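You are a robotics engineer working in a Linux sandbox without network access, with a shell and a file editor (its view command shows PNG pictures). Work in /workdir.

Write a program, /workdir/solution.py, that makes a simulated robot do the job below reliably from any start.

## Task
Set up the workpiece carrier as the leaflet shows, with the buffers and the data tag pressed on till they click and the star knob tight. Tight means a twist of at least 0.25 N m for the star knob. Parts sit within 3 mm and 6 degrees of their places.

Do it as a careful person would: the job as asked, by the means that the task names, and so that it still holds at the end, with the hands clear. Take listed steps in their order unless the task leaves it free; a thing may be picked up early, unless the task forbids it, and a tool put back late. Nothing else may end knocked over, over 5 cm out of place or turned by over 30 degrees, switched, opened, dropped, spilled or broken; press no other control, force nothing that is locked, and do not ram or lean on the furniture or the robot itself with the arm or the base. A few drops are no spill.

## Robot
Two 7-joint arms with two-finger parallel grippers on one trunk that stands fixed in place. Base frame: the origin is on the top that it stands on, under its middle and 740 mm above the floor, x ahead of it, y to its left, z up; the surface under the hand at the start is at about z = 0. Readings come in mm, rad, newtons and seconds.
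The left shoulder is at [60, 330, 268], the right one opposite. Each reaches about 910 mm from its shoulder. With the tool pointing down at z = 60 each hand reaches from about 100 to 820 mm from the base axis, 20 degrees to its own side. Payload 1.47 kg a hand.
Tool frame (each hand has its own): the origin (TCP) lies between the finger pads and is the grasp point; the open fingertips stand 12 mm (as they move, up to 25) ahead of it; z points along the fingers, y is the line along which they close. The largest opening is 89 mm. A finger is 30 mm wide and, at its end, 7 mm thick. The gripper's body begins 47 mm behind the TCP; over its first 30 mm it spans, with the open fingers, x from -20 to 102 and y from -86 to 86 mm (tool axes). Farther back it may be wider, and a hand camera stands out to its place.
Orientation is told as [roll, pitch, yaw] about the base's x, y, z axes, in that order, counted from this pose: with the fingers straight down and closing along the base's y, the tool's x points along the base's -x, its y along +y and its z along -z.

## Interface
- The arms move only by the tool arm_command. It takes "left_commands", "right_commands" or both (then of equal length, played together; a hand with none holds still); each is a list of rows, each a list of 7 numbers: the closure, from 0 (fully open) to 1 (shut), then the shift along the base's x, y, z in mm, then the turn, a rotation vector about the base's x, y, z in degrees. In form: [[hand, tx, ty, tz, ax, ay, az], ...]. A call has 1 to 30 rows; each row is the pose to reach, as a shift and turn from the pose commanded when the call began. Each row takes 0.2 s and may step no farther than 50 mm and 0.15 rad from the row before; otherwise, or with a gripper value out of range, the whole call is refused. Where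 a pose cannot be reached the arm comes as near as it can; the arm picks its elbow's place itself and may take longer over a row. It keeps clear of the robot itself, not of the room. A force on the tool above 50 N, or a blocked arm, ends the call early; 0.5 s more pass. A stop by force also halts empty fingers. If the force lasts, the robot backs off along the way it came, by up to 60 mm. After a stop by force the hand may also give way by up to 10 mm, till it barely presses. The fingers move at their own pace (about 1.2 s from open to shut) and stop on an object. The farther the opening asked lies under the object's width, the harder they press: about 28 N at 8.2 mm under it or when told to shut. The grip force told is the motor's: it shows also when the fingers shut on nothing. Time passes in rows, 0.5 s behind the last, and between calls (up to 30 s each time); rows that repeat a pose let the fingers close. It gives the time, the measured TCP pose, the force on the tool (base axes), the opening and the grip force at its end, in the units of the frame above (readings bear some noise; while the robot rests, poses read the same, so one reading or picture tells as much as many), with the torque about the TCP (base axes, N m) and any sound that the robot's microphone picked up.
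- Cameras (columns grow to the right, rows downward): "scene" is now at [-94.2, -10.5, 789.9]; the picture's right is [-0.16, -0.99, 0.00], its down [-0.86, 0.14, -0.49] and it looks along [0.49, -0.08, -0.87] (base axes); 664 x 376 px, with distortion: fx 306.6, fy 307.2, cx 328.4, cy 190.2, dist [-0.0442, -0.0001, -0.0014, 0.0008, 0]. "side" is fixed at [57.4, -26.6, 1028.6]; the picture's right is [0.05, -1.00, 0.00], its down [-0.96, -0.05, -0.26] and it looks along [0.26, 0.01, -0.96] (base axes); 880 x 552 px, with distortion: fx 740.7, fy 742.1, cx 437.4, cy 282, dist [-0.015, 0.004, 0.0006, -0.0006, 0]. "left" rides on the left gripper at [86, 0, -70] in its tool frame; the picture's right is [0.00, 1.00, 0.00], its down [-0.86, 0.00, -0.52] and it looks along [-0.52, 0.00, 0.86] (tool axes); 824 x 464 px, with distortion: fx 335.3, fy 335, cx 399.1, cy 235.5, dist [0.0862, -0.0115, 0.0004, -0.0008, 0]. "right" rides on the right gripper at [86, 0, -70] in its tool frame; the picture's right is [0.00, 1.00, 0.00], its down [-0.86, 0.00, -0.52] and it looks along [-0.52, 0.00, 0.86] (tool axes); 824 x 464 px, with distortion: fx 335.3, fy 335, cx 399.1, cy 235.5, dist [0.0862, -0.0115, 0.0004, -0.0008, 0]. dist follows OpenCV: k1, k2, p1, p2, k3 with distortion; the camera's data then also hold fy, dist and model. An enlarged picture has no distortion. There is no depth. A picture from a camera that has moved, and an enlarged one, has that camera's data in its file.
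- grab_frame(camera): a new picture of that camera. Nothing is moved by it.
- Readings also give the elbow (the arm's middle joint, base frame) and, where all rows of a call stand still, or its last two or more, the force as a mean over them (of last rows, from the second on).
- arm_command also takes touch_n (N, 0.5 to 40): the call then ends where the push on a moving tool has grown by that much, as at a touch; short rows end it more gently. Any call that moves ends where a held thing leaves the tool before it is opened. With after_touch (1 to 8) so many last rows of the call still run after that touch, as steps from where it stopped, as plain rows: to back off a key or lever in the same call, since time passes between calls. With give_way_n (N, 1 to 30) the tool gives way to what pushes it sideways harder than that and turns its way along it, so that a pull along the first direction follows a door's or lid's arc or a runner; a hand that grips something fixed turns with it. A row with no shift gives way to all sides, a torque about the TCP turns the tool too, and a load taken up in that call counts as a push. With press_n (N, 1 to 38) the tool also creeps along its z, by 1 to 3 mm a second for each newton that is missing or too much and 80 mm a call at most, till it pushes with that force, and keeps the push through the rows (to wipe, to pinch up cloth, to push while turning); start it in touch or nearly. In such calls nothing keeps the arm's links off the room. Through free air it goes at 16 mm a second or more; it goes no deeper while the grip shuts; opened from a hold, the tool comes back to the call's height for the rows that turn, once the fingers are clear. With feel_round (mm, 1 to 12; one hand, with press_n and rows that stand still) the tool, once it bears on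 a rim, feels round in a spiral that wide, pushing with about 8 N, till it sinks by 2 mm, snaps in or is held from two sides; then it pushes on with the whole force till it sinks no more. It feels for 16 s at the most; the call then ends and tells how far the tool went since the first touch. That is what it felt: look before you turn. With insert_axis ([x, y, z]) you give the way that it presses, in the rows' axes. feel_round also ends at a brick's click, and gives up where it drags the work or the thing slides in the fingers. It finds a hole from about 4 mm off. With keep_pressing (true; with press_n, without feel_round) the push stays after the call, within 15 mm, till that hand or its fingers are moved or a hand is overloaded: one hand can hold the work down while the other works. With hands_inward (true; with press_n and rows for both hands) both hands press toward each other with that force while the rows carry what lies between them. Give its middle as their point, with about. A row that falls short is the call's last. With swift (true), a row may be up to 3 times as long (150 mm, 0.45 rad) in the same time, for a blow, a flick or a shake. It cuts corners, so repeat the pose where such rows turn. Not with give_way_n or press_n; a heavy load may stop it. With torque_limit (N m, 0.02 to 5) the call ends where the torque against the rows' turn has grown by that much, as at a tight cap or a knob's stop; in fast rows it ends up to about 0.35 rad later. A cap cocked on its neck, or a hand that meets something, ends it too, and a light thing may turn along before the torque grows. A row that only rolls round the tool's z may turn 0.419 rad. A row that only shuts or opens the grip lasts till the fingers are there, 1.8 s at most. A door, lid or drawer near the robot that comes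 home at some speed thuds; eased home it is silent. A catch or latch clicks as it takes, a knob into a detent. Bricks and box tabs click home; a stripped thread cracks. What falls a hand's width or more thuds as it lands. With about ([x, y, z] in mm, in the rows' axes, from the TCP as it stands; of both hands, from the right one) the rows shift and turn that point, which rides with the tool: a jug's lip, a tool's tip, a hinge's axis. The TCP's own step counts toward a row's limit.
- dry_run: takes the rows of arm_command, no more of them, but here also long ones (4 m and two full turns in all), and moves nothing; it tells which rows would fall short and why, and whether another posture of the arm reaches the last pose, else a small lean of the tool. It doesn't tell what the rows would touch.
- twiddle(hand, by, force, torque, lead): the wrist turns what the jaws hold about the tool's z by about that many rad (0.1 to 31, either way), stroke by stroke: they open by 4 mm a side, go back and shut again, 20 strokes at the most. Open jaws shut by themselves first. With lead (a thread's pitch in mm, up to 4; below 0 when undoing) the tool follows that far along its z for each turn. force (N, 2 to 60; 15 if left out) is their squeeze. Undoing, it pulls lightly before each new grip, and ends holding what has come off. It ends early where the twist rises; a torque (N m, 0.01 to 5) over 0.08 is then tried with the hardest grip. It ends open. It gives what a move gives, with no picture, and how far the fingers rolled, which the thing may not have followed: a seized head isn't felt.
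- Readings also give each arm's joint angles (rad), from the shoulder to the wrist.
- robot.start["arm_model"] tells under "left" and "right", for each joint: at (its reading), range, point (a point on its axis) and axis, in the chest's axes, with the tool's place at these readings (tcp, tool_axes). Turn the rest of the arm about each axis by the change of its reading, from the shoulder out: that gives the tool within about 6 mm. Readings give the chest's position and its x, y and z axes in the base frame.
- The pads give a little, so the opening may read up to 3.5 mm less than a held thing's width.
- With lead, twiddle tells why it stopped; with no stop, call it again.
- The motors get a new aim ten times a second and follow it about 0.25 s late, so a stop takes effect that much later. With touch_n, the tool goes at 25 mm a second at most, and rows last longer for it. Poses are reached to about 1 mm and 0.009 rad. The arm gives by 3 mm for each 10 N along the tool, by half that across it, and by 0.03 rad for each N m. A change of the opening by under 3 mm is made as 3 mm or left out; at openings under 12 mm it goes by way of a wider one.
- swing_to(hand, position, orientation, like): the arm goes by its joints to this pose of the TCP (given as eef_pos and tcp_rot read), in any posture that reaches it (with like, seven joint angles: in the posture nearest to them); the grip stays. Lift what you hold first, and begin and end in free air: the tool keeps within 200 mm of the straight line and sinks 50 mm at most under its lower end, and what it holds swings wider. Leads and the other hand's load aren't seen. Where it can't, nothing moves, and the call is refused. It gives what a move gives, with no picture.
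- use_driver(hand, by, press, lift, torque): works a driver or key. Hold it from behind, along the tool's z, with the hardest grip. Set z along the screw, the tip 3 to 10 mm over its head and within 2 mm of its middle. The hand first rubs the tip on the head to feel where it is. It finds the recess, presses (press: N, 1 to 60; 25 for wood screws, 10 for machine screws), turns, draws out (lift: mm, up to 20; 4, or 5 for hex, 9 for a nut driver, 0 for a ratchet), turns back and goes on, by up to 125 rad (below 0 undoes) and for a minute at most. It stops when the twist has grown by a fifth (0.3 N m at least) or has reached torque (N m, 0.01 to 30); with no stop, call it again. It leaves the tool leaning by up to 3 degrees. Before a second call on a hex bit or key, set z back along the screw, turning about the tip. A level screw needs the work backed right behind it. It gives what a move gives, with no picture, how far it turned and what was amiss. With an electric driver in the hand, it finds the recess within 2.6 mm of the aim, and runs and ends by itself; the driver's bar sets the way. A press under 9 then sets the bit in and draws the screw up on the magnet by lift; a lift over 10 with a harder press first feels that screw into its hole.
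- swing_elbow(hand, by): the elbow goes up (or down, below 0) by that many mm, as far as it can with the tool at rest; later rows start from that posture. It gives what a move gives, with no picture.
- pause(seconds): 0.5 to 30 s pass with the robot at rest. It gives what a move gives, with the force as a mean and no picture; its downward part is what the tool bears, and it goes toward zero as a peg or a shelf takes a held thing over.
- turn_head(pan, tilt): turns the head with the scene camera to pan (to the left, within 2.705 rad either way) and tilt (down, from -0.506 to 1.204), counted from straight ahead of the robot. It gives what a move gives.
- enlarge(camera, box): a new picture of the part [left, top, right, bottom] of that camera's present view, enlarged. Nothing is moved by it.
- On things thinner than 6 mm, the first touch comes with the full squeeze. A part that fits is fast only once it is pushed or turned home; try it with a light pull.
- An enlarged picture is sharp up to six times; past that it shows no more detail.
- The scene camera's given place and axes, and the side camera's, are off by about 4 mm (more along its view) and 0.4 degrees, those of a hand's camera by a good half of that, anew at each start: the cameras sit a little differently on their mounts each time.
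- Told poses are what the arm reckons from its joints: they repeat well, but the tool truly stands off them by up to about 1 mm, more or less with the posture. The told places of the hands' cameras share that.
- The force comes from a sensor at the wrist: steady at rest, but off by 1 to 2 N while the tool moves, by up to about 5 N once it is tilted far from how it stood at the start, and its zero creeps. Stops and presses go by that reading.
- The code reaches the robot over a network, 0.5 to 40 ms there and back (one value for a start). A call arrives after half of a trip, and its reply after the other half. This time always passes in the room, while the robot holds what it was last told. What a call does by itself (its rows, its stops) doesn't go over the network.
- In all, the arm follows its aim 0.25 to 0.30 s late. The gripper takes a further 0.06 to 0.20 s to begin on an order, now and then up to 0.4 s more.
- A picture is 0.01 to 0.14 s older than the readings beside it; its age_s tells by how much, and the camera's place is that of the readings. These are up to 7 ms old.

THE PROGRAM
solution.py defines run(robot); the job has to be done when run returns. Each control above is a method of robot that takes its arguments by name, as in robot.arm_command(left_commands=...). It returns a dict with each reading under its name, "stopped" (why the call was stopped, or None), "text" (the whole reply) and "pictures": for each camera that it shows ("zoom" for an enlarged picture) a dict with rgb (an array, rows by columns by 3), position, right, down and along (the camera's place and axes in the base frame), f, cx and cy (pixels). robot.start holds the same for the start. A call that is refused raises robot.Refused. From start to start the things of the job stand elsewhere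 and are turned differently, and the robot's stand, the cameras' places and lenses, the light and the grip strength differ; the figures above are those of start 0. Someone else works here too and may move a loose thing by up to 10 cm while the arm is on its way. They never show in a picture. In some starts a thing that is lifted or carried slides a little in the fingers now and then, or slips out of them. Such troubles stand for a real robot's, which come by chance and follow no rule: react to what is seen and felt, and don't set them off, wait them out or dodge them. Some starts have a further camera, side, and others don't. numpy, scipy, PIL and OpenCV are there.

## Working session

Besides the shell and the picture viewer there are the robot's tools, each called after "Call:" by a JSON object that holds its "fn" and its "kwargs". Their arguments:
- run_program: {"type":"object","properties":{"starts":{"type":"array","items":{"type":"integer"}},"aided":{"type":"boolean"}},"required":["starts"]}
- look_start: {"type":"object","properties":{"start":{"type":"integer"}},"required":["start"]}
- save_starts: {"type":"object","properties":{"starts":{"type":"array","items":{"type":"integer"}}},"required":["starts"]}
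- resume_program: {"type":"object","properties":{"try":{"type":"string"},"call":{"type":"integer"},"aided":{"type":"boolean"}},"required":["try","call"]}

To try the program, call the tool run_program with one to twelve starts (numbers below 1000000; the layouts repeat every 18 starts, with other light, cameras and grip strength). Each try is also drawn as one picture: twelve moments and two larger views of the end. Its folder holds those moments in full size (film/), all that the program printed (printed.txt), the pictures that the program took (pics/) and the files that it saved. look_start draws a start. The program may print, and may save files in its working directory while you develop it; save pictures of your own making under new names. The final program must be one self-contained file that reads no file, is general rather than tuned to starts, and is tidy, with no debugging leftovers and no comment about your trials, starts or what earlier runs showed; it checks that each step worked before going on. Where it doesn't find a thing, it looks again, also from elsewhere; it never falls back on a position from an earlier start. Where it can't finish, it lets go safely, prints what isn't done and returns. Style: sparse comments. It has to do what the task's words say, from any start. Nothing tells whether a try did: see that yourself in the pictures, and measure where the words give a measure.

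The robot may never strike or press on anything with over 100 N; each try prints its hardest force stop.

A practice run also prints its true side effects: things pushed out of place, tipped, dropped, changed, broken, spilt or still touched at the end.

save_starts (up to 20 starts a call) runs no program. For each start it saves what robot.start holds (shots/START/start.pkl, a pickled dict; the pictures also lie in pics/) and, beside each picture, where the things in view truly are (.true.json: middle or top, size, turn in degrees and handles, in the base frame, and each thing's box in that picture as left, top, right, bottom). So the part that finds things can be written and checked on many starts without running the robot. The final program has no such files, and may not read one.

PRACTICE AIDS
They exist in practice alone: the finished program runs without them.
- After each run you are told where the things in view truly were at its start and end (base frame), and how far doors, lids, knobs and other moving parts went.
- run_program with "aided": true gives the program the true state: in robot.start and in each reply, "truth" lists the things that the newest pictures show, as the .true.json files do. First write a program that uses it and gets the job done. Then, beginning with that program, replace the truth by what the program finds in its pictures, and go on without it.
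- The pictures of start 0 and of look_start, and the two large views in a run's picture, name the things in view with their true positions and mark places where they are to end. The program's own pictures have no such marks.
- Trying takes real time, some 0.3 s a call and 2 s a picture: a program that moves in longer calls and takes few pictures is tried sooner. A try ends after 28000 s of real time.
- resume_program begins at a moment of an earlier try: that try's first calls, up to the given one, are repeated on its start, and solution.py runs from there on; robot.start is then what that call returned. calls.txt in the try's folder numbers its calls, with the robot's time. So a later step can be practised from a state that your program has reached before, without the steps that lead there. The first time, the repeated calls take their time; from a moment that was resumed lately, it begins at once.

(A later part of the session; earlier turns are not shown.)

```bash
cd /workdir && wc -l src/*.py && grep -n "^def \|^class \|^    def " src/*.py | cut -c1-150
```

```text
   135 src/a_geometry.py
   114 src/b_things.py
   336 src/c_motion.py
   361 src/d_vision.py
   343 src/e_finding.py
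    60 src/exp1.py
    58 src/exp2.py
    34 src/exp3.py
    32 src/exp4.py
    40 src/exphead.py
   297 src/f_planning.py
   226 src/g_cell.py
   353 src/h_job.py
    29 src/kin0.py
    77 src/x_collect.py
    43 src/x_log.py
  2538 total
src/a_geometry.py:28:def rating(option):
src/a_geometry.py:32:def unit(v):
src/a_geometry.py:37:def norm(v):
src/a_geometry.py:41:def wrap(angle):
src/a_geometry.py:45:def angle_between(a, b):
src/a_geometry.py:49:def rot(v):
src/a_geometry.py:56:def rotvec(R):
src/a_geometry.py:60:def turn_z(degrees):
src/a_geometry.py:64:def turn_y(degrees):
src/a_geometry.py:68:def turn_onto(a, b):
src/a_geometry.py:76:def pose(p=(0, 0, 0), R=IDENTITY):
src/a_geometry.py:82:def inverse(T):
src/a_geometry.py:86:def apply(T, points):
src/a_geometry.py:90:def shifted(T, by):
src/a_geometry.py:94:def backed(T, by):
src/a_geometry.py:98:def heading(T):
src/a_geometry.py:102:def tool(yaw, lean=0.0):
src/a_geometry.py:107:def circle(count):
src/a_geometry.py:112:def box(centre, size):
src/a_geometry.py:116:def cylinder(x, y, radius, low, high):
src/a_geometry.py:120:def distance(points, solid):
src/a_geometry.py:131:def box_surface(low, high, spacing):
src/b_things.py:48:def profile_solids(kind, x=0, y=0, z=0):
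src/b_things.py:55:def own_solids(kind):
src/b_things.py:68:def height(kind):
src/b_things.py:80:class Thing:
src/b_things.py:81:    def __init__(self, kind, T, score=0.0):
src/b_things.py:87:    def axis(self):
src/b_things.py:91:    def centre(self):
src/b_things.py:95:    def tilt(self):
src/b_things.py:98:    def solids(self):
src/b_things.py:102:def solids_of(things):
src/b_things.py:106:def ground_level(points, things):
src/c_motion.py:8:class Trouble(Exception):
src/c_motion.py:12:def fingertip(gap):
src/c_motion.py:18:def gripper_pieces(gap):
src/c_motion.py:32:def part_cloud(kind):
src/c_motion.py:38:class Room:
src/c_motion.py:41:    def __init__(self, solids):
src/c_motion.py:47:    def around(self, points, most=25):
src/c_motion.py:56:    def clearance(self, T, gap, most=25):
src/c_motion.py:65:def swing_and_spin(R):
src/c_motion.py:70:class Chain:
src/c_motion.py:73:    def __init__(self, model, chest):
src/c_motion.py:80:    def forward(self, q):
src/c_motion.py:89:    def bearing(self, T):
src/c_motion.py:93:    def solve(self, T):
src/c_motion.py:100:    def search(self, T):
src/c_motion.py:118:class Hand:
src/c_motion.py:119:    def __init__(self, cell, name):
src/c_motion.py:132:    def reading(self, what):
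src/c_motion.py:136:    def T(self):
src/c_motion.py:141:    def gap(self):
src/c_motion.py:144:    def holds(self):
src/c_motion.py:147:    def rows(self, poses):
src/c_motion.py:155:    def command(self, rows, **options):
src/c_motion.py:159:    def line(self, start, end, spin=None, step=None):
src/c_motion.py:170:    def legs(self, corners):
src/c_motion.py:173:    def stretches(self, poses):
src/c_motion.py:183:    def follow(self, poses):
src/c_motion.py:194:    def move(self, T):
src/c_motion.py:198:    def shift(self, by, step=25.0, **options):
src/c_motion.py:204:    def set_opening(self, opening):
src/c_motion.py:208:    def in_reach(self, poses):
src/c_motion.py:215:    def strain(self, T):
src/c_motion.py:226:    def effort(self, T):
src/c_motion.py:233:    def spin_to(self, T):
src/c_motion.py:242:    def clearance(self, T, room):
src/c_motion.py:246:    def is_free(self, start, end, spin, room, needed):
src/c_motion.py:249:    def sidesteps(self, T):
src/c_motion.py:253:    def ways(self, goal):
src/c_motion.py:281:    def raise_elbow(self):
src/c_motion.py:291:    def route(self, goal, then=()):
src/c_motion.py:298:    def go(self, goal, then=()):
src/c_motion.py:305:    def rise(self):
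src/c_motion.py:317:    def swing(self, T):
src/c_motion.py:327:    def park(self):
src/d_vision.py:4:def outline(kind, eye, step):
src/d_vision.py:11:def stored_outline(kind, eye, step):
src/d_vision.py:15:def ring(kind, radius, z, angles):
src/d_vision.py:21:def round_outline(kind, eye, step):
src/d_vision.py:58:def circle_piece(centre, radius, step):
src/d_vision.py:63:def line_piece(a, b, step, weight=1.0):
src/d_vision.py:69:def join(pieces):
src/d_vision.py:76:def flat_outline(kind, eye, step):
src/d_vision.py:96:def hidden(points, eye, solids, grow):
src/d_vision.py:115:def finger_solids(T, gap):
src/d_vision.py:123:def sample(image, pixels):
src/d_vision.py:129:def ramp(x, zero, one):
src/d_vision.py:133:def mat_colour(view):
src/d_vision.py:140:def tints(rgb, mat):
src/d_vision.py:154:def edge_layers(rgb, count=8):
src/d_vision.py:167:class View:
src/d_vision.py:170:    def __init__(self, picture, hand, T, gap):
src/d_vision.py:180:    def smooth(self, sigma):
src/d_vision.py:186:    def edges(self):
src/d_vision.py:190:    def tints(self):
src/d_vision.py:194:    def T(self):
src/d_vision.py:198:    def eye(self):
src/d_vision.py:201:    def project(self, points):
src/d_vision.py:205:    def ground(self, pixels):
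src/d_vision.py:210:    def scale(self, point):
src/d_vision.py:214:    def sees(self, points, solids=()):
src/d_vision.py:223:def spacing(view, thing):
src/d_vision.py:227:def measure(view, thing, reach, solids=()):
src/d_vision.py:265:def twist_rows(points, normals, T):
src/d_vision.py:271:def twisted(T, twist):
src/d_vision.py:275:def solve_robustly(A, offsets, weights, tolerance, stiffness, pull=0):
src/d_vision.py:289:def refine(thing, views, reaches, freedom=FREE, solids=(), riders=()):
src/d_vision.py:314:def edge_support(thing, views, solids=()):
src/d_vision.py:328:def own_support(thing, view, reaches, freedom, solids):
src/d_vision.py:333:def calibrate(views, plates, reaches):
src/e_finding.py:13:def plan_views(views, images, z, solids=()):
src/e_finding.py:22:def tint_map(views, tint, z, solids=()):
src/e_finding.py:26:def mean_seen(maps):
src/e_finding.py:30:def peaks(scores, spacing, least):
src/e_finding.py:35:def rectangles(filled, inner, outer, turns, least=0.25):
src/e_finding.py:49:def rate_flat(thing, views, solids, riders):
src/e_finding.py:57:def find_flat(kind, views, others, known=None, riders=()):
src/e_finding.py:78:def find_leaflet(views, solids):
src/e_finding.py:85:def find_clutter(views, things):
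src/e_finding.py:100:def spots(views, tint, things, clutter):
src/e_finding.py:125:def axis_choices(kind, perched):
src/e_finding.py:134:def template(kind, slant):
src/e_finding.py:143:class Patch:
src/e_finding.py:147:    def __init__(self, view, point, solids):
src/e_finding.py:159:    def flatten(self, offsets):
src/e_finding.py:163:    def scores(self, kind, turns, heights, shifts):
src/e_finding.py:182:def resting_heights(kind, R, levels):
src/e_finding.py:189:def gleam(view, pin, solids):
src/e_finding.py:200:def ring_misfit(view, thing, solids):
src/e_finding.py:211:def evidence(thing, views, solids):
src/e_finding.py:225:def implausibility(thing, things):
src/e_finding.py:239:def ranked(things):
src/e_finding.py:243:def reversed_pose(thing):
src/e_finding.py:247:def judged(kind, T, views, things):
src/e_finding.py:256:def search(kinds, point, views, things, keep=3, perched=False):
src/e_finding.py:289:def find_parts(views, wanted, things, clutter, ruled_out=(), remembered=()):
src/e_finding.py:307:def nest_fits(poses, views, things):
src/e_finding.py:315:def identify(thing, views, things, clutter=()):
src/e_finding.py:335:def settle(thing, views, solids):
src/exp1.py:2:def rpy(R): return Rotation.from_matrix(R@DOWN).as_euler('xyz')
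src/exp1.py:3:def pose(r,h): return np.array(r[h+'_eef_pos']), Rotation.from_euler('xyz',r[h+'_tcp_rot']).as_matrix()@DOWN
src/exp1.py:4:def natural(c,p,R):
src/exp1.py:9:def rows(p0,R0,p1,R1,g,step=45):
src/exp1.py:13:def run(robot):
src/exp1.py:16:    def show(h,tag):
src/exp1.py:18:    def swing(h,p,R):
src/exp1.py:25:    def move(h,p,R,g=0,dry=False,**k):
src/exp2.py:2:def rpy(R): return Rotation.from_matrix(R@DOWN).as_euler('xyz')
src/exp2.py:3:def pose(r,h): return np.array(r[h+'_eef_pos']), Rotation.from_euler('xyz',r[h+'_tcp_rot']).as_matrix()@DOWN
src/exp2.py:4:def natural(c,p,R):
src/exp2.py:9:def rows(p0,R0,p1,R1,g,step=45):
src/exp2.py:13:def run(robot):
src/exp2.py:16:    def show(h,tag):
src/exp2.py:18:    def swing(h,p,R):
src/exp2.py:25:    def move(h,p,R,g=0,dry=False,**k):
src/exp3.py:2:    def cam(h):
src/exp3.py:6:    def zoom(h,X,z): robot.enlarge(camera=h,box=box_of(cam(h),X,z))
src/exp3.py:7:    def aim(h,X,yaw,lean,d):
src/exp4.py:3:def run(robot):
src/exphead.py:2:def rpy(R): return Rotation.from_matrix(R@DOWN).as_euler('xyz')
src/exphead.py:3:def pose(r,h): return np.array(r[h+'_eef_pos']), Rotation.from_euler('xyz',r[h+'_tcp_rot']).as_matrix()@DOWN
src/exphead.py:4:def natural(c,p,R):
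src/exphead.py:9:def rows(p0,R0,p1,R1,g,step=45):
src/exphead.py:13:def box_of(cam,X,zoom):
src/exphead.py:20:def run(robot):
src/exphead.py:23:    def show(h,tag):
src/exphead.py:25:    def swing(h,p,R):
src/exphead.py:32:    def move(h,p,R,g=0,dry=False,**k):
src/f_planning.py:18:class Grip(NamedTuple):
src/f_planning.py:25:class Plan(NamedTuple):
src/f_planning.py:36:def grips(kind):
src/f_planning.py:71:def spins(step):
src/f_planning.py:76:def gripper_corners(gap):
src/f_planning.py:82:def corners_clear(poses, gap, room):
src/f_planning.py:88:def tightness(T, gaps, room):
src/f_planning.py:95:def seating(hand, kind, grip, seat, room):
src/f_planning.py:108:def station(hand, ground, room, leans):
src/f_planning.py:118:    def roomy(place, yaw, lean):
src/f_planning.py:140:def stages_left(kind, tilt):
src/f_planning.py:146:def setting_down(hand, thing, grip, place, room):
src/f_planning.py:172:def picks(thing, grip, room):
src/f_planning.py:186:def picking(grip, T, room):
src/f_planning.py:195:def plans(cell, thing, seat):
src/f_planning.py:200:    def stations(hand):
src/f_planning.py:204:    def by_grip(hand, grip, poses, awkward):
src/f_planning.py:228:    def by_hand(hand):
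src/f_planning.py:240:def touching(thing, R, spot, toward, gap):
src/f_planning.py:248:def part_shoves(thing, room):
src/f_planning.py:253:    def space(travel):
src/f_planning.py:267:def board_shoves(board, thing, others):
src/f_planning.py:279:def shoves(cell, thing):
src/g_cell.py:11:def zoom_box(T, point, zoom):
src/g_cell.py:20:def view_pose(eye, point, yaw):
src/g_cell.py:29:class Cell:
src/g_cell.py:32:    def __init__(self, robot):
src/g_cell.py:40:    def ask(self, name, **arguments):
src/g_cell.py:50:    def call(self, name, **arguments):
src/g_cell.py:54:    def first(self, kind):
src/g_cell.py:57:    def others(self, but=None):
src/g_cell.py:61:    def solids(self, but=None):
src/g_cell.py:64:    def room(self, but=None):
src/g_cell.py:67:    def backdrop(self):
src/g_cell.py:72:    def loose(self, kind):
src/g_cell.py:75:    def fitted(self):
src/g_cell.py:78:    def free_ground(self, but):
src/g_cell.py:87:    def move_carrier(self, T):
src/g_cell.py:92:    def use(self, hand):
src/g_cell.py:97:    def picture(self, hand, box):
src/g_cell.py:101:    def close_up(self, hand, point, zoom):
src/g_cell.py:104:    def look(self, hand, point, zoom, earlier=(), high=250, out=140, yaws=(180, 135, 225, 90, 270)):
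src/g_cell.py:120:    def overview(self):
src/g_cell.py:137:    def map_table(self):
src/g_cell.py:155:    def survey(self):
src/g_cell.py:179:    def look_behind(self, kind):
src/g_cell.py:185:    def carrier_views(self):
src/g_cell.py:195:    def further_view(self, thing, views):
src/g_cell.py:203:    def inspect(self, thing):
src/h_job.py:21:def pick(cell, thing, plan, views):
src/h_job.py:54:def let_go(hand, opening):
src/h_job.py:62:def carry(hand, goal, then):
src/h_job.py:72:def set_down(hand, place):
src/h_job.py:80:def track_carrier(cell, view, covers):
src/h_job.py:94:def measure_held(hand, view):
src/h_job.py:110:def aim(cell, hand, seat):
src/h_job.py:122:def lower(hand, goal, force):
src/h_job.py:131:def insert(cell, hand, seat):
src/h_job.py:149:def screw_on(cell, hand):
src/h_job.py:161:def check_seat(cell, hand, thing, seat):
src/h_job.py:168:    def fitting(T):
src/h_job.py:186:def fit(cell, plan, seat):
src/h_job.py:197:def fasten(cell, thing):
src/h_job.py:226:def shove(cell, thing):
src/h_job.py:247:def handle(cell, thing, seat):
src/h_job.py:272:def recover(cell):
src/h_job.py:285:def presume_fallen(cell, thing, seat):
src/h_job.py:294:def choose(cell, kind, home):
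src/h_job.py:304:def do_step(cell, kind, seat):
src/h_job.py:340:def run(robot):
src/kin0.py:4:def rot(v): return cv2.Rodrigues(np.asarray(v, float))[0]
src/kin0.py:5:def rotvec(R): return Rotation.from_matrix(R).as_rotvec()
src/kin0.py:6:def tool(yaw=0.0, lean=0.0):
src/kin0.py:8:class Chain:
src/kin0.py:9:    def __init__(s, m, chest):
src/kin0.py:13:    def fk(s,q):
src/kin0.py:19:    def ik(s,p,R,q0,w=None):
src/x_collect.py:4:class Cell:
src/x_collect.py:5:    def __init__(s,robot):
src/x_collect.py:8:    def note(s,r):
src/x_collect.py:17:    def call(s,name,**k):
src/x_collect.py:19:    def solids(s): return ROBOT_SOLIDS+[x for t in s.things for x in t.solids()]
src/x_collect.py:20:    def shot(s,h,box,tag):
src/x_collect.py:25:def box_at(h,X,zoom):
src/x_collect.py:30:def view_pose(eye,X,yaw):
src/x_collect.py:34:def look(cell,h,X,seen,high=260,out=140,yaws=(180,135,225,90,270)):
src/x_collect.py:47:def run(robot):
src/x_log.py:5:def log(*a):
src/x_log.py:9:def log_start(cell):
src/x_log.py:11:def _state(cell):
src/x_log.py:15:def log_step(cell, number):
src/x_log.py:18:def log_things(cell):
src/x_log.py:20:def log_views(tag, views, things, centre=None):
src/x_log.py:28:def _logged_call(self, name, **a):
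src/x_log.py:37:def _logged_picture(self, hand, box):
```

```bash
cd /workdir && cat src/h_job.py && cat src/x_log.py && cat tr.sh
```

```text
# ---------------------------------------------------------------- the job

# The leaflet's steps: the part and its seat on the carrier.
STEPS = ([('buffer', (*at, PLATE_TOP)) for at in STUDS] + [('tag', (*TAG_PEG, PLATE_TOP))]
         + [('bush', (*at, 6)) for at in BUSH_HOLES]
         + [('thin pin', (*BUSH_HOLES[0], 11)), ('thick pin', (*BUSH_HOLES[1], 11))]
         + [('nest', (0, 0, 41)), ('washer', (0, 0, 57)), ('knob', (0, 0, 65))])
# How high above its seat a part meets its post or hole, and how low it has to get to count as threaded on.
MEETS = {'buffer': 15, 'tag': 9, 'bush': 14, 'thin pin': 18, 'thick pin': 18, 'nest': 36, 'washer': 20, 'knob': 12}
ENTERED = {'buffer': 8, 'tag': 4, 'bush': 4, 'thin pin': 6, 'thick pin': 6, 'nest': 4, 'washer': 6, 'knob': 10.3}
HOVER = 18
PATIENCE = 12
FASTENED = ('buffer', 'tag', 'knob')
PRESS_N = (33, 40)
KNOB_TORQUE = 0.4
KNOB_LEVEL = STEPS[-1][1][2] + height('knob') + fingertip(40) - 13
THREAD_PITCH = 1.25


def pick(cell, thing, plan, views):
    hand = plan.hand
    view = cell.close_up(hand, thing.centre, 1.3 if thing.kind == 'nest' else 2.5)
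    solids, before = cell.solids(but=thing), thing.T
    alone = refine(Thing(thing.kind, before), [view], (3, 2, 1), (2, 2, 0.5, 0.01, 0.01, 0.03), solids)
    share, length = edge_support(alone, [view], solids)
    log('pregrasp', view.n, round(share, 2), round(length), alone.centre - thing.centre) #DEV
    log_views('pregrasp', [view], [alone], thing.centre) #DEV
    if share < 0.3 and length > 30:
        raise Trouble(f'the {thing.kind} has moved')
    settle(thing, views + [view], solids)
    goal = shifted(plan.pick, thing.centre - apply(before, UP * height(thing.kind) / 2))
    hand.move(backed(goal, APPROACH))
    stopped = hand.shift(goal[:3, 3] - hand.T[:3, 3], step=4, touch_n=7)
    log('  down', goal[:3, 3] - hand.T[:3, 3], bool(stopped), thing.centre, round(thing.tilt)) #DEV
    if (goal[:3, 3] - hand.T[:3, 3]) @ goal[:3, 2] > 2.5:
        raise Trouble(f'the fingers met something beside the {thing.kind}')
    if stopped:
        hand.shift(-goal[:3, 2])
    hand.set_opening(plan.grip.width - 9)
    log('  shut', hand.gap, plan.grip.width, hand.reading('wrist_force')) #DEV
    if not -5 < hand.gap - plan.grip.width < 3:
        raise Trouble(f'the {thing.kind} is not between the fingers')
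    hand.held, hand.origin = thing, hand.T
    hand.grip = inverse(plan.grip.T @ pose(apply(inverse(goal), hand.T[:3, 3]) * [1, 0, 1]))
    cell.refit = False
    if hand.shift(UP * max(30, MEETS[thing.kind] + 6), step=5, touch_n=15) and hand.holds():
        hand.shift(hand.origin[:3, 3] - hand.T[:3, 3], step=3, touch_n=5)
        let_go(hand, plan.opening)
    if not hand.holds():
        raise Trouble(f'the {thing.kind} did not come along')


def let_go(hand, opening):
    if hand.held:
        hand.held.T, hand.held.squeeze = hand.T @ hand.grip, 1.0
    hand.set_opening(opening)
    hand.held = None
    hand.shift(-APPROACH * hand.T[:3, 2])


def carry(hand, goal, then):
    if not hand.go(goal, then):
        hand.park()
        if not hand.go(goal, then):
            raise Trouble(f'there is no way to carry the {hand.held.kind}')
    hand.raise_elbow()
    if not hand.holds():
        raise Trouble(f'the {hand.held.kind} slipped out')


def set_down(hand, place):
    carry(hand, shifted(place, UP * 30), [place])
    if not hand.shift(-UP * 22, step=5, touch_n=5):
        hand.shift(place[:3, 3] - hand.T[:3, 3] - UP, step=1.2, touch_n=3)
    log('set down', place[:3, 3] - hand.T[:3, 3], bool(hand.cell.reply['stopped']), hand.reading('wrist_force')) #DEV
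    let_go(hand, hand.gap + 11)


def track_carrier(cell, view, covers):
    """The carrier's pose as this view shows it, with the view's own error in height and slant."""
    known = cell.first('carrier').T
    carrier = refine(Thing('carrier', known), [view], (5, 3.5, 2.5, 1.5, 1, 0.8), (1.5, 1.5, 0.7, 0.0015, 0.0015, 0.01),
                     covers, cell.fitted())
    riders = [Thing(thing.kind, carrier.T @ thing.seat) for thing in cell.fitted()]
    share, length = edge_support(carrier, [view], covers + solids_of(riders))
    log('carrier', view.n, round(share, 2), round(length), carrier.T[:3, 3] - known[:3, 3], round(heading(carrier.T) - heading(known), 2)) #DEV
    if share < 0.45 * length / (length + 10):
        raise Trouble('the carrier has moved')
    cell.move_carrier(pose(carrier.T[:3, 3] * [1, 1, 0], turn_z(heading(carrier.T))))
    return carrier.T


def measure_held(hand, view):
    """Finds the part between the fingers, where it may have slid or turned."""
    part, options = hand.held, []
    spin = 0.004 if part.kind in PLATES else 0.1
    for slid, tilt, freedom in [(0, 0, 0.004)] + [(slid, tilt, 0.15) for slid in (0, 6) for tilt in (0, -10, 10)]:
        option = Thing(part.kind, shifted(hand.T, -UP * slid) @ pose(R=turn_y(tilt)) @ hand.grip)
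        option.squeeze = min((hand.gap + 0.8) / 38, 1) if part.kind == 'buffer' else 1
        refine(option, [view], (5, 3, 2, 1.3, 0.8), (2, 0.7, 2, 0.002, freedom, spin))
        options.append((edge_support(option, [view])[0] - 0.07 * bool(options), option))
    share, best = max(options, key=rating)
    log('in hand', round(share, 2), np.array([o[0] for o in options]), (inverse(hand.T) @ best.T - hand.grip)[:3, 3], round(best.tilt, 1)) #DEV
    if share < 0.35:
        raise Trouble(f'the {part.kind} has shifted in the fingers')
    part.T, part.squeeze, hand.grip = best.T, best.squeeze, inverse(hand.T) @ best.T


def aim(cell, hand, seat):
    """Measures the held part and the carrier in one picture; gives the tool's pose with the part in its seat."""
    part = hand.held
    view = cell.close_up(hand, apply(hand.T @ hand.grip, UP * height(part.kind) / 2), 1.3)
    measure_held(hand, view)
    home = track_carrier(cell, view, part.solids()) @ seat
    log_views('aim', [view], [part, Thing('carrier', home @ inverse(seat))]) #DEV
    if part.kind in PROFILES:
        home = pose(home[:3, 3], turn_onto(part.axis, UP) @ part.T[:3, :3])
    return home @ inverse(hand.grip)


def lower(hand, goal, force):
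    """Lowers the held part till it bears with that force; gives the height that is left to the goal."""
    hand.shift(UP * (goal[2, 3] - hand.T[2, 3] - 1.5), step=1.6, touch_n=force)
    log('  lower', force, hand.T[:3, 3] - goal[:3, 3], bool(hand.cell.reply['stopped'])) #DEV
    if not hand.holds():
        raise Trouble(f'the {hand.held.kind} slipped out')
    return hand.T[2, 3] - goal[2, 3]


def insert(cell, hand, seat):
    """Lowers the held part into its seat; where it meets the rim, aims anew and then probes round."""
    kind, hover = hand.held.kind, hand.T
    for offsets in (np.zeros((1, 3)), np.zeros((1, 3)), circle(5) * 1.3, circle(8) * 2.4):
        goal = aim(cell, hand, seat)
        for offset in offsets:
            above = shifted(goal, UP * (MEETS[kind] + 4) + offset)
            hand.move(above)
            if norm(above[:2, 3] - hand.T[:2, 3]) > 0.4:
                hand.move(above)
            if any(lower(hand, goal, force) <= ENTERED[kind] for force in (6, 15)):
                return
            if hand.shift(UP * (above[2, 3] - hand.T[2, 3]), step=3, touch_n=15):
                raise Trouble(f'the {kind} is jammed')
        hand.shift(UP * (hover[2, 3] - hand.T[2, 3]))
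    raise Trouble(f'the {kind} does not go into its seat')


def screw_on(cell, hand):
    """Turns the knob till the twist has risen; tells whether it has."""
    for _ in range(6):
        reply = cell.call('twiddle', hand=hand.name, by=31, force=25, torque=KNOB_TORQUE, lead=THREAD_PITCH)
        log('  twiddle', hand.T[:3, 3], reply['stopped']) #DEV
        hand.opening, hand.held = hand.gap, None
        if reply['stopped']:
            return 'torque asked' in reply['stopped']
        hand.shift(UP * min(KNOB_LEVEL - hand.T[2, 3], 0), step=3, touch_n=6)
    return False


def check_seat(cell, hand, thing, seat):
    point = apply(cell.first('carrier').T @ seat, UP * height(thing.kind))
    steep = angle_between((hand.T @ CAMERA)[:3, 3] - point, UP) < 18
    view = steep and cell.look(hand, point, 1.6) or cell.close_up(hand, point, 1.3)
    thing.seat, solids = None, cell.solids(but=thing)
    home = track_carrier(cell, view, thing.solids()) @ seat

    def fitting(T):
        option = refine(Thing(thing.kind, T), [view], (3, 2, 1.2, 0.8), (0.1, 0.1, 5, 0.001, 0.001, 0.3), solids)
        share, length = edge_support(option, [view], solids)
        return (share - 0.3) * length - ring_misfit(view, option, solids), share, option

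    allowed = ENTERED[thing.kind] if thing.kind in FASTENED and not cell.fast else 2.5
    guesses = itertools.product(np.arange(0, allowed, 3.5), range(0, 60 if thing.kind == 'knob' else 1, 15))
    score, share, seen = max((fitting(home @ pose(UP * lift, turn_z(spin))) for lift, spin in guesses),
                             key=lambda option: option[1])
    log('seat', thing.kind, round(share, 2), seen.T[:3, 3] - home[:3, 3], round(seen.tilt, 1)) #DEV
    log_views('seat', [view], [seen, cell.first('carrier')]) #DEV
    if share < 0.42 or not -2.5 < seen.T[2, 3] - home[2, 3] < allowed:
        raise Trouble(f'the {thing.kind} is not in its seat')
    if thing.kind in REVERSAL and fitting(reversed_pose(seen))[0] > score + 3:
        raise Trouble(f'the {thing.kind} may be upside down')
    thing.seat, thing.T = seat, cell.first('carrier').T @ seat


def fit(cell, plan, seat):
    hand, thing = plan.hand, plan.hand.held
    carry(hand, shifted(plan.place, UP * (MEETS[thing.kind] + HOVER)), [plan.place])
    insert(cell, hand, seat)
    if thing.kind == 'knob':
        cell.fast = screw_on(cell, hand)
        thing.T = cell.first('carrier').T @ seat
    let_go(hand, max(hand.opening, hand.gap + 6, plan.grip.width + 6))
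    check_seat(cell, hand, thing, seat)


def fasten(cell, thing):
    """Presses or screws home, with an empty hand, a part that sits on its post."""
    room = cell.room(but=thing)
    opening, reach = (56, fingertip(40) - 11) if thing.kind == 'knob' else (0, fingertip(0) + 3)
    poses = [pose(thing.T[:3, 3] + UP * (height(thing.kind) + reach), tool(yaw, lean)) for yaw in range(0, 360, 30)
             for lean in ((0,) if thing.kind == 'knob' else (0, -15, 15))]
    options = [(hand.effort(T) + tightness(T, [opening], room) + 8 * abs(T[2, 0]), hand, T)
               for hand in cell.hands for T in poses]
    for cost, hand, T in sorted(options, key=rating)[:8]:
        cell.use(hand)
        hand.opening = opening
        if np.isfinite(cost) and hand.go(shifted(T, UP * 40), [T]):
            hand.set_opening(opening)
            known, seat = cell.first('carrier').T, thing.seat
            track_carrier(cell, cell.close_up(hand, thing.centre, 1.3), [])
            hand.move(shifted(cell.first('carrier').T @ inverse(known) @ T, UP * 12))
            if thing.kind == 'knob':
                hand.shift(-UP * 12, step=2, touch_n=6)
                cell.fast = screw_on(cell, hand)
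            for force in PRESS_N if thing.kind != 'knob' else ():
                if not cell.fast:
                    hand.shift(-UP * 32, step=1.2, touch_n=force)
            log('  fasten', hand.T[:3, 3] - T[:3, 3], cell.fast) #DEV
            hand.shift(UP * APPROACH)
            hand.set_opening(70)
            return check_seat(cell, hand, thing, seat)
    raise Trouble(f'the {thing.kind} is out of reach')


def shove(cell, thing):
    for hand, pushed, T, travel in itertools.islice(shoves(cell, thing), 60):
        cell.use(hand)
        hand.opening = 0
        log('shove', hand.name, pushed.kind, T[:3, 3], T[:3, 2], travel) #DEV
        if hand.go(backed(T, APPROACH), [T, shifted(T, travel)]):
            hand.set_opening(0)
            if hand.shift(T[:3, 3] - hand.T[:3, 3], step=3, touch_n=5) and norm(T[:3, 3] - hand.T[:3, 3]) > 3:
                raise Trouble(f'the fingers met something beside the {thing.kind}')
            hand.shift(travel, step=3, touch_n=8 if pushed is thing else 25)
            log('  shoved', hand.T[:3, 3] - T[:3, 3], cell.reply['stopped'], hand.reading('wrist_force')) #DEV
            pushed.T = shifted(pushed.T, (hand.T[:3, 3] - T[:3, 3]) * [1, 1, 0])
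            hand.shift(-3 * unit(travel))
            let_go(hand, 0)
            if pushed is not thing:
                cell.nudged.append(pushed.kind)
                cell.survey()
            return
    raise Trouble(f'the {thing.kind} cannot be grasped')


def handle(cell, thing, seat):
    """Takes the thing to its seat, or one stage nearer to upright."""
    views, home = cell.inspect(thing), cell.first('carrier').T @ seat
    offset = inverse(home) @ thing.T
    if (thing.tilt < 8 and norm(offset[:2, 3]) < 3.5 and (thing.kind != 'nest' or offset[0, 0] > 0.99)
            and offset[2, 3] < (ENTERED[thing.kind] + 1 if thing.kind in FASTENED else 2.5) and not cell.refit):
        thing.seat = seat
        cell.fast &= thing.kind != 'knob' or offset[2, 3] < 2.5
        return
    for plan in plans(cell, thing, home):
        cell.use(plan.hand)
        plan.hand.opening = plan.opening
        above, onward = backed(plan.pick, APPROACH), [plan.pick, shifted(plan.pick, UP * 30)]
        log('plan', plan.hand.name, round(plan.cost, 2), 'b', plan.grip.lean, 'w', plan.grip.width, round(plan.opening - plan.grip.width), 'final' * (plan.station is None), plan.pick[:3, 2], plan.place[:3, 3].round(), plan.place[:3, 2]) #DEV
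        if plan.hand.go(above, onward) and plan.hand.in_reach(plan.hand.legs([above, *onward])):
            cell.tried.append(plan)
            pick(cell, thing, plan, views)
            if plan.station is None:
                return fit(cell, plan, seat)
            set_down(plan.hand, plan.place)
            cell.stations.append(plan.station)
            return cell.tried.pop()
    shove(cell, thing)


def recover(cell):
    """Puts back what a hand still holds and takes the hands clear."""
    for hand in cell.hands:
        try:
            if hand.held and hand.holds():
                set_down(hand, hand.origin)
        except Trouble:
            if hand.holds():
                hand.shift(-UP * 140, step=5, touch_n=4)
        if hand.held or hand.T[2, 3] < 110:
            let_go(hand, hand.gap + 10)


def presume_fallen(cell, thing, seat):
    """Takes a part that was last known in the air to have come straight down."""
    home = cell.first('carrier').T @ seat
    if norm((thing.centre - home[:3, 3])[:2]) < 6 and thing.tilt < 10:
        thing.T = home
    elif thing.centre[2] > 60:
        thing.T = shifted(thing.T, UP * (ground_level(thing.centre, cell.others(but=thing)) + 12 - thing.centre[2]))


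def choose(cell, kind, home):
    """The part for this seat: one that is already there, or else the easiest loose one."""
    loose = cell.loose(kind)
    if not loose:
        cell.ruled_out = []
        raise Trouble(f'no {kind} is in sight')
    return min(loose, key=lambda thing: (norm((thing.centre - home[:3, 3])[:2]) > 25, thing.score < 25,
                                         thing.tilt // 10, -thing.score))


def do_step(cell, kind, seat):
    cell.fast, cell.refit, cell.tried, cell.ruled_out, cell.stations = False, False, [], [], []
    thing, troubles, stale = None, 0, cell.bare is None
    for _ in range(40):
        try:
            if stale:
                cell.survey()
                log_things(cell) #DEV
                stale = False
            if thing is None or thing.seat is None:
                if troubles > 1 and not cell.loose(kind):
                    cell.look_behind(kind)
                thing = choose(cell, kind, cell.first('carrier').T @ seat)
                handle(cell, thing, seat)
            if thing.seat is not None and kind in FASTENED and not cell.fast:
                fasten(cell, thing)
                if not cell.fast:
                    if kind != 'knob':
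                        # A part that does not click is looked at again, taken off and put on anew.
                        thing.seat, cell.refit = None, True
                    raise Trouble(f'the {kind} is not fast yet')
            if thing.seat is not None:
                return True
        except (Trouble, ValueError, cv2.error) as trouble:
            print(f'{trouble}; looking again')
            log('TROUBLE', trouble) #DEV
            with contextlib.suppress(Trouble):
                recover(cell)
            if thing and thing.seat is None:
                presume_fallen(cell, thing, seat)
            troubles, stale = troubles + 1, True
            if troubles > PATIENCE:
                break
    return False


def run(robot):
    cell = Cell(robot)
    log_start(cell) #DEV
    for hand in cell.hands:
        with contextlib.suppress(Trouble):
            hand.move(pose([min(hand.T[0, 3], 400), hand.T[1, 3], 380], hand.T[:3, :3]))
    for number, (kind, at) in enumerate(STEPS):
        log('=== step', number, kind); log_step(cell, number) #DEV
        if not do_step(cell, kind, pose(at)):
            print('not done:', ', '.join(kind for kind, _ in STEPS[number:]))
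            break
    for hand in cell.hands:
        with contextlib.suppress(Trouble):
            hand.park()

import time as _time, pickle as _pickle
_LOG = dict(cell=None, n=0, v=0, t0=_time.time())
np.set_printoptions(precision=2, suppress=True, linewidth=200)
def log(*a):
    c = _LOG['cell']
    with open('log.txt', 'a') as f:
        print('%6.1f' % (c.reply['time'] if c else 0), *[x if not isinstance(x, str) else x.replace('\n', ' / ') for x in a], file=f)
def log_start(cell):
    _LOG['cell'] = cell
def _state(cell):
    return dict(things=[(t.kind, t.T, t.score, t.seat) for t in cell.things], clutter=cell.clutter,
                hands=[dict(mount=h.mount, mat=h.mat, opening=h.opening, grip=h.grip, held=h.held and cell.things.index(h.held)) for h in cell.hands],
                reply={k: v for k, v in cell.reply.items() if k != 'pictures'})
def log_step(cell, number):
    s = _state(cell); s['bare'] = cell.bare; s['start'] = {k: v for k, v in cell.robot.start.items() if k != 'pictures'}
    _pickle.dump(s, open('state%02d.pkl' % number, 'wb'))
def log_things(cell):
    log('   things', '; '.join('%s %d,%d,%d t%d s%.0f' % (t.kind, *t.centre, t.tilt, t.score * (100 if t.kind in PLATES else 1)) for t in cell.things if t.seat is None))
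def log_views(tag, views, things, centre=None):
    for view in views:
        im = np.ascontiguousarray(view.rgb[..., ::-1]).copy()
        for t in things:
            pts = apply(t.T, outline(t.kind, apply(inverse(t.T), view.eye), 2.0)[0]); pts = pts[view.sees(pts)]
            for u in view.project(pts): cv2.circle(im, tuple(np.round(u * 16).astype(int).tolist()), 14, (255, 0, 255), -1, cv2.LINE_AA, 4)
        cv2.imwrite('o%03d_%s_%s.jpg' % (view.n, tag, things[0].kind.replace(' ', '')), im)
_call, _picture = Cell.call, Cell.picture
def _logged_call(self, name, **a):
    r = _call(self, name, **a)
    side = 'left' if 'left_commands' in a or a.get('hand') == 'left' else 'right'
    opts = {k: v for k, v in a.items() if k not in ('left_commands', 'right_commands', 'hand', 'like', 'position', 'orientation')}
    extra = [l for l in r['text'].split('\n') if not l.startswith(('time', 'left_', 'right_', 'chest', 'head', 'left joints', 'right joints'))]
    with open('trace.txt', 'a') as f:
        print('%6.1f' % r['time'], name[:7], side[0], len(a.get(side + '_commands', ())), opts, np.array(r[side + '_eef_pos']), 'F', np.array(r[side + '_wrist_force']), 'gap', r[side + '_finger_gap'],
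              'q', np.round(r[side + '_joint angles'], 1), ' / '.join(extra), file=f)
    return r
def _logged_picture(self, hand, box):
    view = _picture(self, hand, box)
    _LOG['v'] += 1; view.n = _LOG['v']
    s = _state(self); s.update(hand=hand.name, T=hand.T, gap=hand.gap, told=view.told, f=view.f, middle=view.middle, png=cv2.imencode('.png', view.rgb)[1])
    _pickle.dump(s, open('v%03d.pkl' % view.n, 'wb'))
    return view
Cell.call, Cell.picture = _logged_call, _logged_picture
#!/bin/bash
awk -v a=$2 -v b=$3 '$1>=a && $1<=b' runs/$1/trace.txt | sed -E 's/ +/ /g; s/\[ /[/g; s/ \]/]/g; s/; the commanded pose[^\/]*//; s/stops so far: [0-9]+, the hardest at [0-9]+ N//; s/the force on the tool changed by as much as was asked/TOUCH/; s/arm_com //' | cut -c1-${W:-330}
```

```bash
cd /workdir && cat src/f_planning.py
```

```text
# ---------------------------------------------------------------- grasps

# Where the fingers may take a part: from and to which height, and its width there.
BANDS = {
    'buffer': [(0.5, 19.5, 38)], 'tag': [(0.5, 12.3, 29.8)], 'washer': [(0.4, 7.6, 31.4)], 'nest': [(0, 16, 48)],
    'bush': [(14.5, 22.5, 27.6), (1.7, 14, 17.7)], 'knob': [(16, 25, 38.5), (0, 16, 18.4)],
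    'thin pin': [(18, 30, 21.8), (30, 47, 11.8), (1.6, 18, 11.7)],
    'thick pin': [(18, 30, 21.8), (30, 47, 15.7), (1.6, 18, 11.7)],
}
# Up to which tilt a part that is let go falls on its foot, and between which tilts on its side.
TOPPLES = {'buffer': (30, 78, 102), 'tag': (35, 82, 98), 'washer': (50, 0, 0), 'nest': (25, 0, 0),
           'bush': (10, 55, 108), 'knob': (10, 45, 108), 'thin pin': (-1, 75, 105), 'thick pin': (-1, 75, 105)}
APPROACH = 55.0
NUDGES = (36, 26)


class Grip(NamedTuple):
    T: np.ndarray
    lean: int
    width: float
    cost: float


class Plan(NamedTuple):
    cost: float
    hand: Hand
    grip: Grip
    opening: float
    pick: np.ndarray
    place: np.ndarray
    station: np.ndarray


@functools.lru_cache(None)
def grips(kind):
    """The ways to hold a part, as poses of the tool in the part's frame."""
    result = []
    for low, high, width in BANDS[kind]:
        tip = fingertip(width)
        wider = [solid for solid in own_solids(kind) if kind in PROFILES and solid[1][0] > width / 2 + 3]
        fingers = np.vstack([points for points, _ in gripper_pieces(round(width))[:3]])
        choices = (((0, 180), range(-30, 40, 10), (0,)) if kind == 'nest'
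                   else ((0,), range(-170, 190, 10), (0, -5, 5, -9, 9, -12, 12)))
        for yaw, lean, offset, depth in itertools.product(*choices, (0, 1.4, 2.5, 4, 6, 8, 12)):
            if abs(offset) > 10 and not 20 <= -lean * np.sign(offset) <= 40:
                continue
            T = pose(UP * (low + high) / 2 - tool(yaw, lean) @ [offset, 0, tip - depth], tool(yaw, lean))
            x, _, z = apply(inverse(T), np.arange(low + 0.25, high, 0.5)[:, None] * UP).T
            contact = 0.5 * ramp(np.minimum(15 - np.abs(x), tip - z), 0, 3.5).sum()
            if contact > 2.7 and all(distance(apply(T, fingers), solid).min() > 1.5 for solid in wider):
                cost = 5 / min(contact, 10) + 0.05 * abs(offset) + 0.5 * (abs(offset) > 10) + 0.02 * abs(depth - 6)
                result.append(Grip(T, lean, width, cost))
    if kind == 'nest':
        # Edge to edge and off the middle, for a plate that lies beside the pins.
        for yaw, roll, depth in itertools.product((0, 180), (-0.32, 0.32), (4, 7)):
            R = rot([roll, 0, 0]) @ tool(yaw)
            result.append(Grip(pose(UP * 8 - R @ [0, 0, fingertip(50.6) - depth], R), 90, 50.6, 2 + 4 / depth))
        result += [grip._replace(T=pose([along, 0, 0]) @ grip.T, cost=grip.cost + 3 + abs(along) / 20)
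                   for grip in result for along in (-80, -65, -45, -25, 25, 45, 65, 80)]
    else:
        # End to end, which only serves to fetch a lying part out of a tight spot.
        for yaw, offset, depth in itertools.product((90, -90), (0, -6, 6, -11, 11), (4, 7)):
            R = turn_y(90) @ tool(yaw)
            T = pose(UP * height(kind) / 2 - R @ [offset, 0, fingertip(height(kind)) - depth], R)
            result.append(Grip(T, 90, height(kind), 4 + 0.1 * abs(offset) + 4 / depth))
    return result


@functools.lru_cache(None)
def spins(step):
    return np.array([pose(R=turn_z(turn)) for turn in range(0, 360, step)])


@functools.lru_cache(None)
def gripper_corners(gap):
    tips, *_, body, camera, _ = (points for points, _ in gripper_pieces(round(gap)))
    groups = [tips[tips[:, 1] > 0], tips[tips[:, 1] < 0], body, camera]
    return np.vstack([box_surface(group.min(0), group.max(0), 100) for group in groups])


def corners_clear(poses, gap, room):
    """A quick first test for many poses of the tool."""
    points = gripper_corners(gap) @ poses[:, :3, :3].transpose(0, 2, 1) + poses[:, None, :3, 3]
    return np.minimum(room.around(points[:, :16], 1), room.around(points[:, 16:], 1)) > 0.9


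def tightness(T, gaps, room):
    """A cost for how close the gripper at T comes to things; it may come closer from above than from the side."""
    if any(room.clearance(T, gap, 1) < 0.9 for gap in gaps):
        return np.inf
    return 0.25 * (4.5 - min(room.clearance(shifted(T, UP * 4), gap, 4.5) for gap in gaps)) ** 2


def seating(hand, kind, grip, seat, room):
    """The cost and the tool's pose of the best way to put the part in its seat with this grip."""
    best = np.inf, None
    if not -40 <= grip.lean <= 60 or kind == 'knob' and (grip.width < 30 or grip.lean or abs(grip.T[0, 3]) > 1):
        return best
    poses = seat @ spins(360 if kind == 'nest' else 15) @ grip.T
    options = [(hand.effort(T), T) for T in poses[corners_clear(poses, grip.width + 6, room)]]
    for effort, T in sorted(options, key=rating):
        if effort < best[0]:
            best = min(best, (effort + tightness(T, (grip.width, grip.width + 6), room), T), key=rating)
    return best[0] + (abs(grip.lean) / 25) ** 1.5, best[1]


def station(hand, ground, room, leans):
    """A free place, with a bearing in which the tool can lean that far to both sides there."""
    free, places = ndimage.distance_transform_edt(np.pad(ground, 1))[1:-1:6, 1:-1:6] * CELL, AREA[::6, ::6]
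    places = places + UP * ground_level(places, [hand.cell.first('board A')])[..., None]
    raised = {level: Room([(shifted(T, UP * 20 * (top > level + 7)), half, is_round)
                           for (T, half, is_round), top in zip(room.solids, room.high[:, 2])])
              for level in np.unique(places[..., 2])}
    headroom = np.min([distance(places + UP * 180, solid) for solid in ROBOT_SOLIDS + hand.cell.backdrop()], 0)
    costs = norm(places - [340, 300 * hand.side, 0]) / 250 + ramp(headroom, 220, 80) * 3 - np.minimum(free, 80) / 30

    def roomy(place, yaw, lean):
        T = pose(place + UP * 38, tool(yaw, lean))
        return all(raised[place[2]].clearance(backed(T, by), 50, 7) > 6 for by in (90, 45, 0))

    options = []
    for cost, place in sorted(zip(costs[free > 35], places[free > 35]), key=rating)[:150]:
        if len(options) > 8 and cost > sorted(option[0] for option in options)[8]:
            break
        for yaw in range(0, 360, 30):
            if all(roomy(place, yaw, lean) for lean in leans):
                poses = [pose(place + UP * 38, tool(yaw, lean)) for lean in leans]
                cramped = sum(not roomy(place, yaw + turn, leans[0]) for turn in (-20, 20))
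                used = sum(norm(place - T[:3, 3]) < 80 and turn_z(yaw)[:, 0] @ T[:3, 0] > 0.7
                           for T in hand.cell.stations[:-1])
                strain = sum(hand.strain(shifted(T, -UP * 15)) for T in poses)
                options.append((cost + 0.5 * cramped + 2 * used + strain, pose(place, turn_z(yaw)), poses))
    for cost, place, poses in sorted(options, key=rating)[:20]:
        if np.isfinite(cost) and hand.route(shifted(poses[0], UP * 30), poses):
            return place
    return None


def stages_left(kind, tilt):
    """How many more times a part that is let go at this tilt has to be handled; None if it might fall either way."""
    upright, low, high = TOPPLES[kind]
    return 1 if tilt <= upright else 2 if low <= tilt <= high else 3 if tilt > 165 else None


def setting_down(hand, thing, grip, place, room):
    """The cost and the tool's pose of the best way to set the part down with this grip, nearer to upright."""
    options = [(np.inf, None)]
    for lean in range(-25, 61, 5) if place is not None else ():
        R = tool(0, lean) @ grip.T[:3, :3].T
        tilt = angle_between(R[:, 2], UP)
        stages = stages_left(thing.kind, tilt)
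        if stages is None:
            continue
        idle = len(hand.cell.stations) * (1 < stages >= (stages_left(thing.kind, thing.tilt) or 3))
        if stages == 2 and ('pin' in thing.kind or abs(R[1, 2]) > 0.5):
            R = turn_z(-np.degrees(np.arctan2(R[1, 2], R[0, 2]))) @ R
        T = place @ pose(UP * resting_heights(thing.kind, R, [0])[0], R) @ pose(-UP * height(thing.kind) / 2) @ grip.T
        drop = max(place[2, 3] + 1.2 - apply(T, gripper_corners(grip.width))[:16, 2].min(), 0)
        askew = min(abs(tilt - resting) for resting in RESTING_TILTS.get(thing.kind, (0,)))
        if drop < 6:
            cost = 6 * stages + 10 * idle + drop / 2 + askew / 12 + ((lean - 10) / 35) ** 2
            options.append((cost, shifted(T, UP * drop)))
    best = options[0]
    for cost, T in sorted(options[1:], key=rating):
        if cost < best[0]:
            cost += tightness(T, (grip.width, grip.width + 10), room) + hand.effort(T)
            best = min(best, (cost, T), key=rating)
    return best


def picks(thing, grip, room):
    """Poses of the tool that take the thing with this grip, from above and with the corners clear, and their costs."""
    step = 360 if thing.kind == 'nest' else 60 if thing.kind == 'knob' and grip.width > 30 else 15
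    poses = thing.T @ spins(step) @ grip.T
    poses = poses[(poses[:, 2, 2] < -0.45) & (poses[:, 2, 0] > -0.6)]
    costs = (np.degrees(np.arccos(np.clip(-poses[:, 2, 2], -1, 1))) / 45) ** 2 + 2 * poses[:, 2, 1] ** 2
    if thing.tilt > 45:
        # A lying part rolls aside, so one finger may come down close along it.
        poses = np.vstack([poses @ pose([0, shift, 0]) for shift in (0, -3, 3)])
        costs = np.r_[costs, costs + 3, costs + 3]
    clear = corners_clear(poses, grip.width + 5, room) if len(poses) else []
    return poses[clear], costs[clear]


def picking(grip, T, room):
    """The cost of the pick and the opening to come with."""
    tight, opening = min((tightness(T, (grip.width, grip.width + extra), room) + 2.5 - extra / 4, grip.width + extra)
                         for extra in (10, 5))
    if np.isinf(tight) or any(room.clearance(backed(T, by), opening, 3) < 2 for by in (12, 25, 40, APPROACH)):
        return np.inf, opening
    return tight, opening


def plans(cell, thing, seat):
    """Ways to take the thing to its seat, or to a better pose on the table; the best first."""
    room = cell.room(but=thing)

    @functools.lru_cache(None)
    def stations(hand):
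        places = (station(hand, cell.free_ground(but=thing), room, leans) for leans in ((60, -28), (45, -15)))
        return next((place for place in places if place is not None), None)

    def by_grip(hand, grip, poses, awkward):
        """Yields ever closer lower bounds of the cost, and a plan once its cost is known."""
        cost = grip.cost + np.clip(-hand.side * thing.centre[1] / 40, 0, 2.5)
        for T in (plan.pick for plan in cell.tried if plan.hand is hand):
            awkward = awkward + 0.6 + 1.5 * (np.abs(poses - T)[:, :3] < [0.3, 0.3, 0.3, 15]).all((1, 2))
        yield cost + awkward.min() + min(abs(grip.lean) / 25, 3.3) ** 1.5 + 2, None
        awkward = awkward + [hand.effort(T) for T in poses]
        yield cost + awkward.min() + min(abs(grip.lean) / 25, 3.3) ** 1.5 + 1, None
        (onward, place), via = seating(hand, thing.kind, grip, seat, room), None
        if onward > 7:
            yield cost + awkward.min() + 7, None
            staging = setting_down(hand, thing, grip, stations(hand), room)
            if staging[0] < onward:
                (onward, place), via = staging, stations(hand)
        found = []
        for k in np.argsort(awkward):
            bound = cost + onward + awkward[k]
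            while found and found[0][0] <= bound:
                yield heapq.heappop(found)[::2]
            yield bound, None
            tight, opening = picking(grip, poses[k], room)
            heapq.heappush(found, (bound + tight, k, Plan(bound + tight, hand, grip, opening, poses[k], place, via)))
        yield from (entry[::2] for entry in sorted(found))

    def by_hand(hand):
        count = 0
        for cost, plan in heapq.merge(*(by_grip(hand, *option) for option in options if len(option[1])), key=rating):
            if np.isinf(cost) or count == 30:
                return
            count += plan is not None
            yield cost, plan

    options = [(grip, *picks(thing, grip, room)) for grip in grips(thing.kind)]
    return (plan for _, plan in heapq.merge(*map(by_hand, cell.hands), key=rating) if plan)


def touching(thing, R, spot, toward, gap):
    """The pose in which the shut fingers, going toward the spot, have come within that gap of the thing."""
    fingers = np.vstack([piece for piece, _ in gripper_pieces(0)[:2]]) @ R.T
    toe = fingers[fingers[:, 2] < fingers[:, 2].min() + 2].mean(0)
    places = spot - toe - np.arange(60, 0, -1.0)[:, None] * toward
    return pose(places[np.argmax(Room(thing.solids()).around(fingers + places[:, None], 4) < gap)], R)


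def part_shoves(thing, room):
    """Pushes that take a part out of a tight spot: their cost, where the fingers aim and how far they go."""
    points = apply(thing.T, part_cloud(thing.kind)) + UP * 3
    least = min(room.around(points), 0)

    def space(travel):
        return sum(room.around(thing.centre[None] + travel + UP * z, z) / z for z in (30, 130))

    for bearing, length in itertools.product(range(0, 360, 10), (50, 100)):
        way, across = turn_z(bearing).T[:2]
        rear = (points[points @ way < (points @ way).min() + 3].mean(0) - thing.centre) * [1, 1, 0]
        if (angle_between(-rear, way) <= 20 and space(way * length) > min(space(0) + 0.1, 1.9)
                and all(room.around(points + way * by) >= least for by in range(10, length + 30, 10))):
            for aside in np.array([0, -0.25, 0.25, -0.42, 0.42]) * min(np.ptp(points @ across), 30):
                spot = thing.centre * [1, 1, 0] + UP * 5 + aside * across
                if room.around(spot[None] + rear - 8 * way + UP * 10) > 5:
                    yield abs(aside) / 2 - 8 * space(way * length), spot, way * length


def board_shoves(board, thing, others):
    """Pushes that slide a board a little away from a part that lies against its side."""
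    half, local = np.array(PLATES[board.kind][0]) / 2, apply(inverse(board.T), thing.centre)
    side = np.argmax(np.abs(local[:2]) - half[:2])
    way, along = -np.sign(local[side]) * board.T[:3, side], board.T[:3, 1 - side]
    footprint = apply(board.T, box_surface(-half * [1, 1, 0] + UP * 5, half * [1, 1, 0] + UP * 5, 10))
    for length, offset in itertools.product(NUDGES, range(-60, 61, 15)):
        if 0 < abs(local[side]) - half[side] < 25 and Room(others).around(footprint + way * (length + 4)) > 0:
            spot = board.T[:3, 3] - way * half[side] + along * offset + UP * 5
            yield abs(offset) / 20 - length / 5, spot, way * length


def shoves(cell, thing):
    """Ways to make room round a part with shut fingers, by pushing it or else a board; the best first."""
    leanings = [(0, 0), *itertools.product(range(0, 360, 30), (20, 35, 50))]
    boards = [board for board in cell.things if 'board' in board.kind and board.kind not in cell.nudged]
    for pushed in [thing, *boards]:
        room, options = cell.room(but=pushed), []
        pushes = part_shoves(thing, room) if pushed is thing else board_shoves(pushed, thing, cell.solids(but=pushed))
        for cost, spot, travel in pushes:
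            way = unit(travel)
            for (yaw, lean), spin in itertools.product(leanings, range(0, 360, 90)):
                R = tool(np.degrees(np.arctan2(way[1], way[0])) + yaw, lean) @ turn_z(spin)
                askew = np.abs(way @ R[:, :2]).min() + abs(np.cross(UP, way) @ R[:, 2])
                options.append((cost + lean / 30 + 2 * askew, R, spot, travel))
        for _, R, spot, travel in sorted(options, key=rating)[:8000]:
            T = touching(pushed, R, spot, unit(travel), 3.5)
            poses = [backed(T, by) for by in (0, 20, APPROACH)] + [shifted(T, travel * k / 5) for k in range(1, 6)]
            if all(room.clearance(each, 0, 2) > 1 for each in poses):
                hands = sorted(cell.hands, key=lambda hand: hand.effort(T))
                yield from ((hand, pushed, T, travel) for hand in hands if hand.strain(T) < 3)
```

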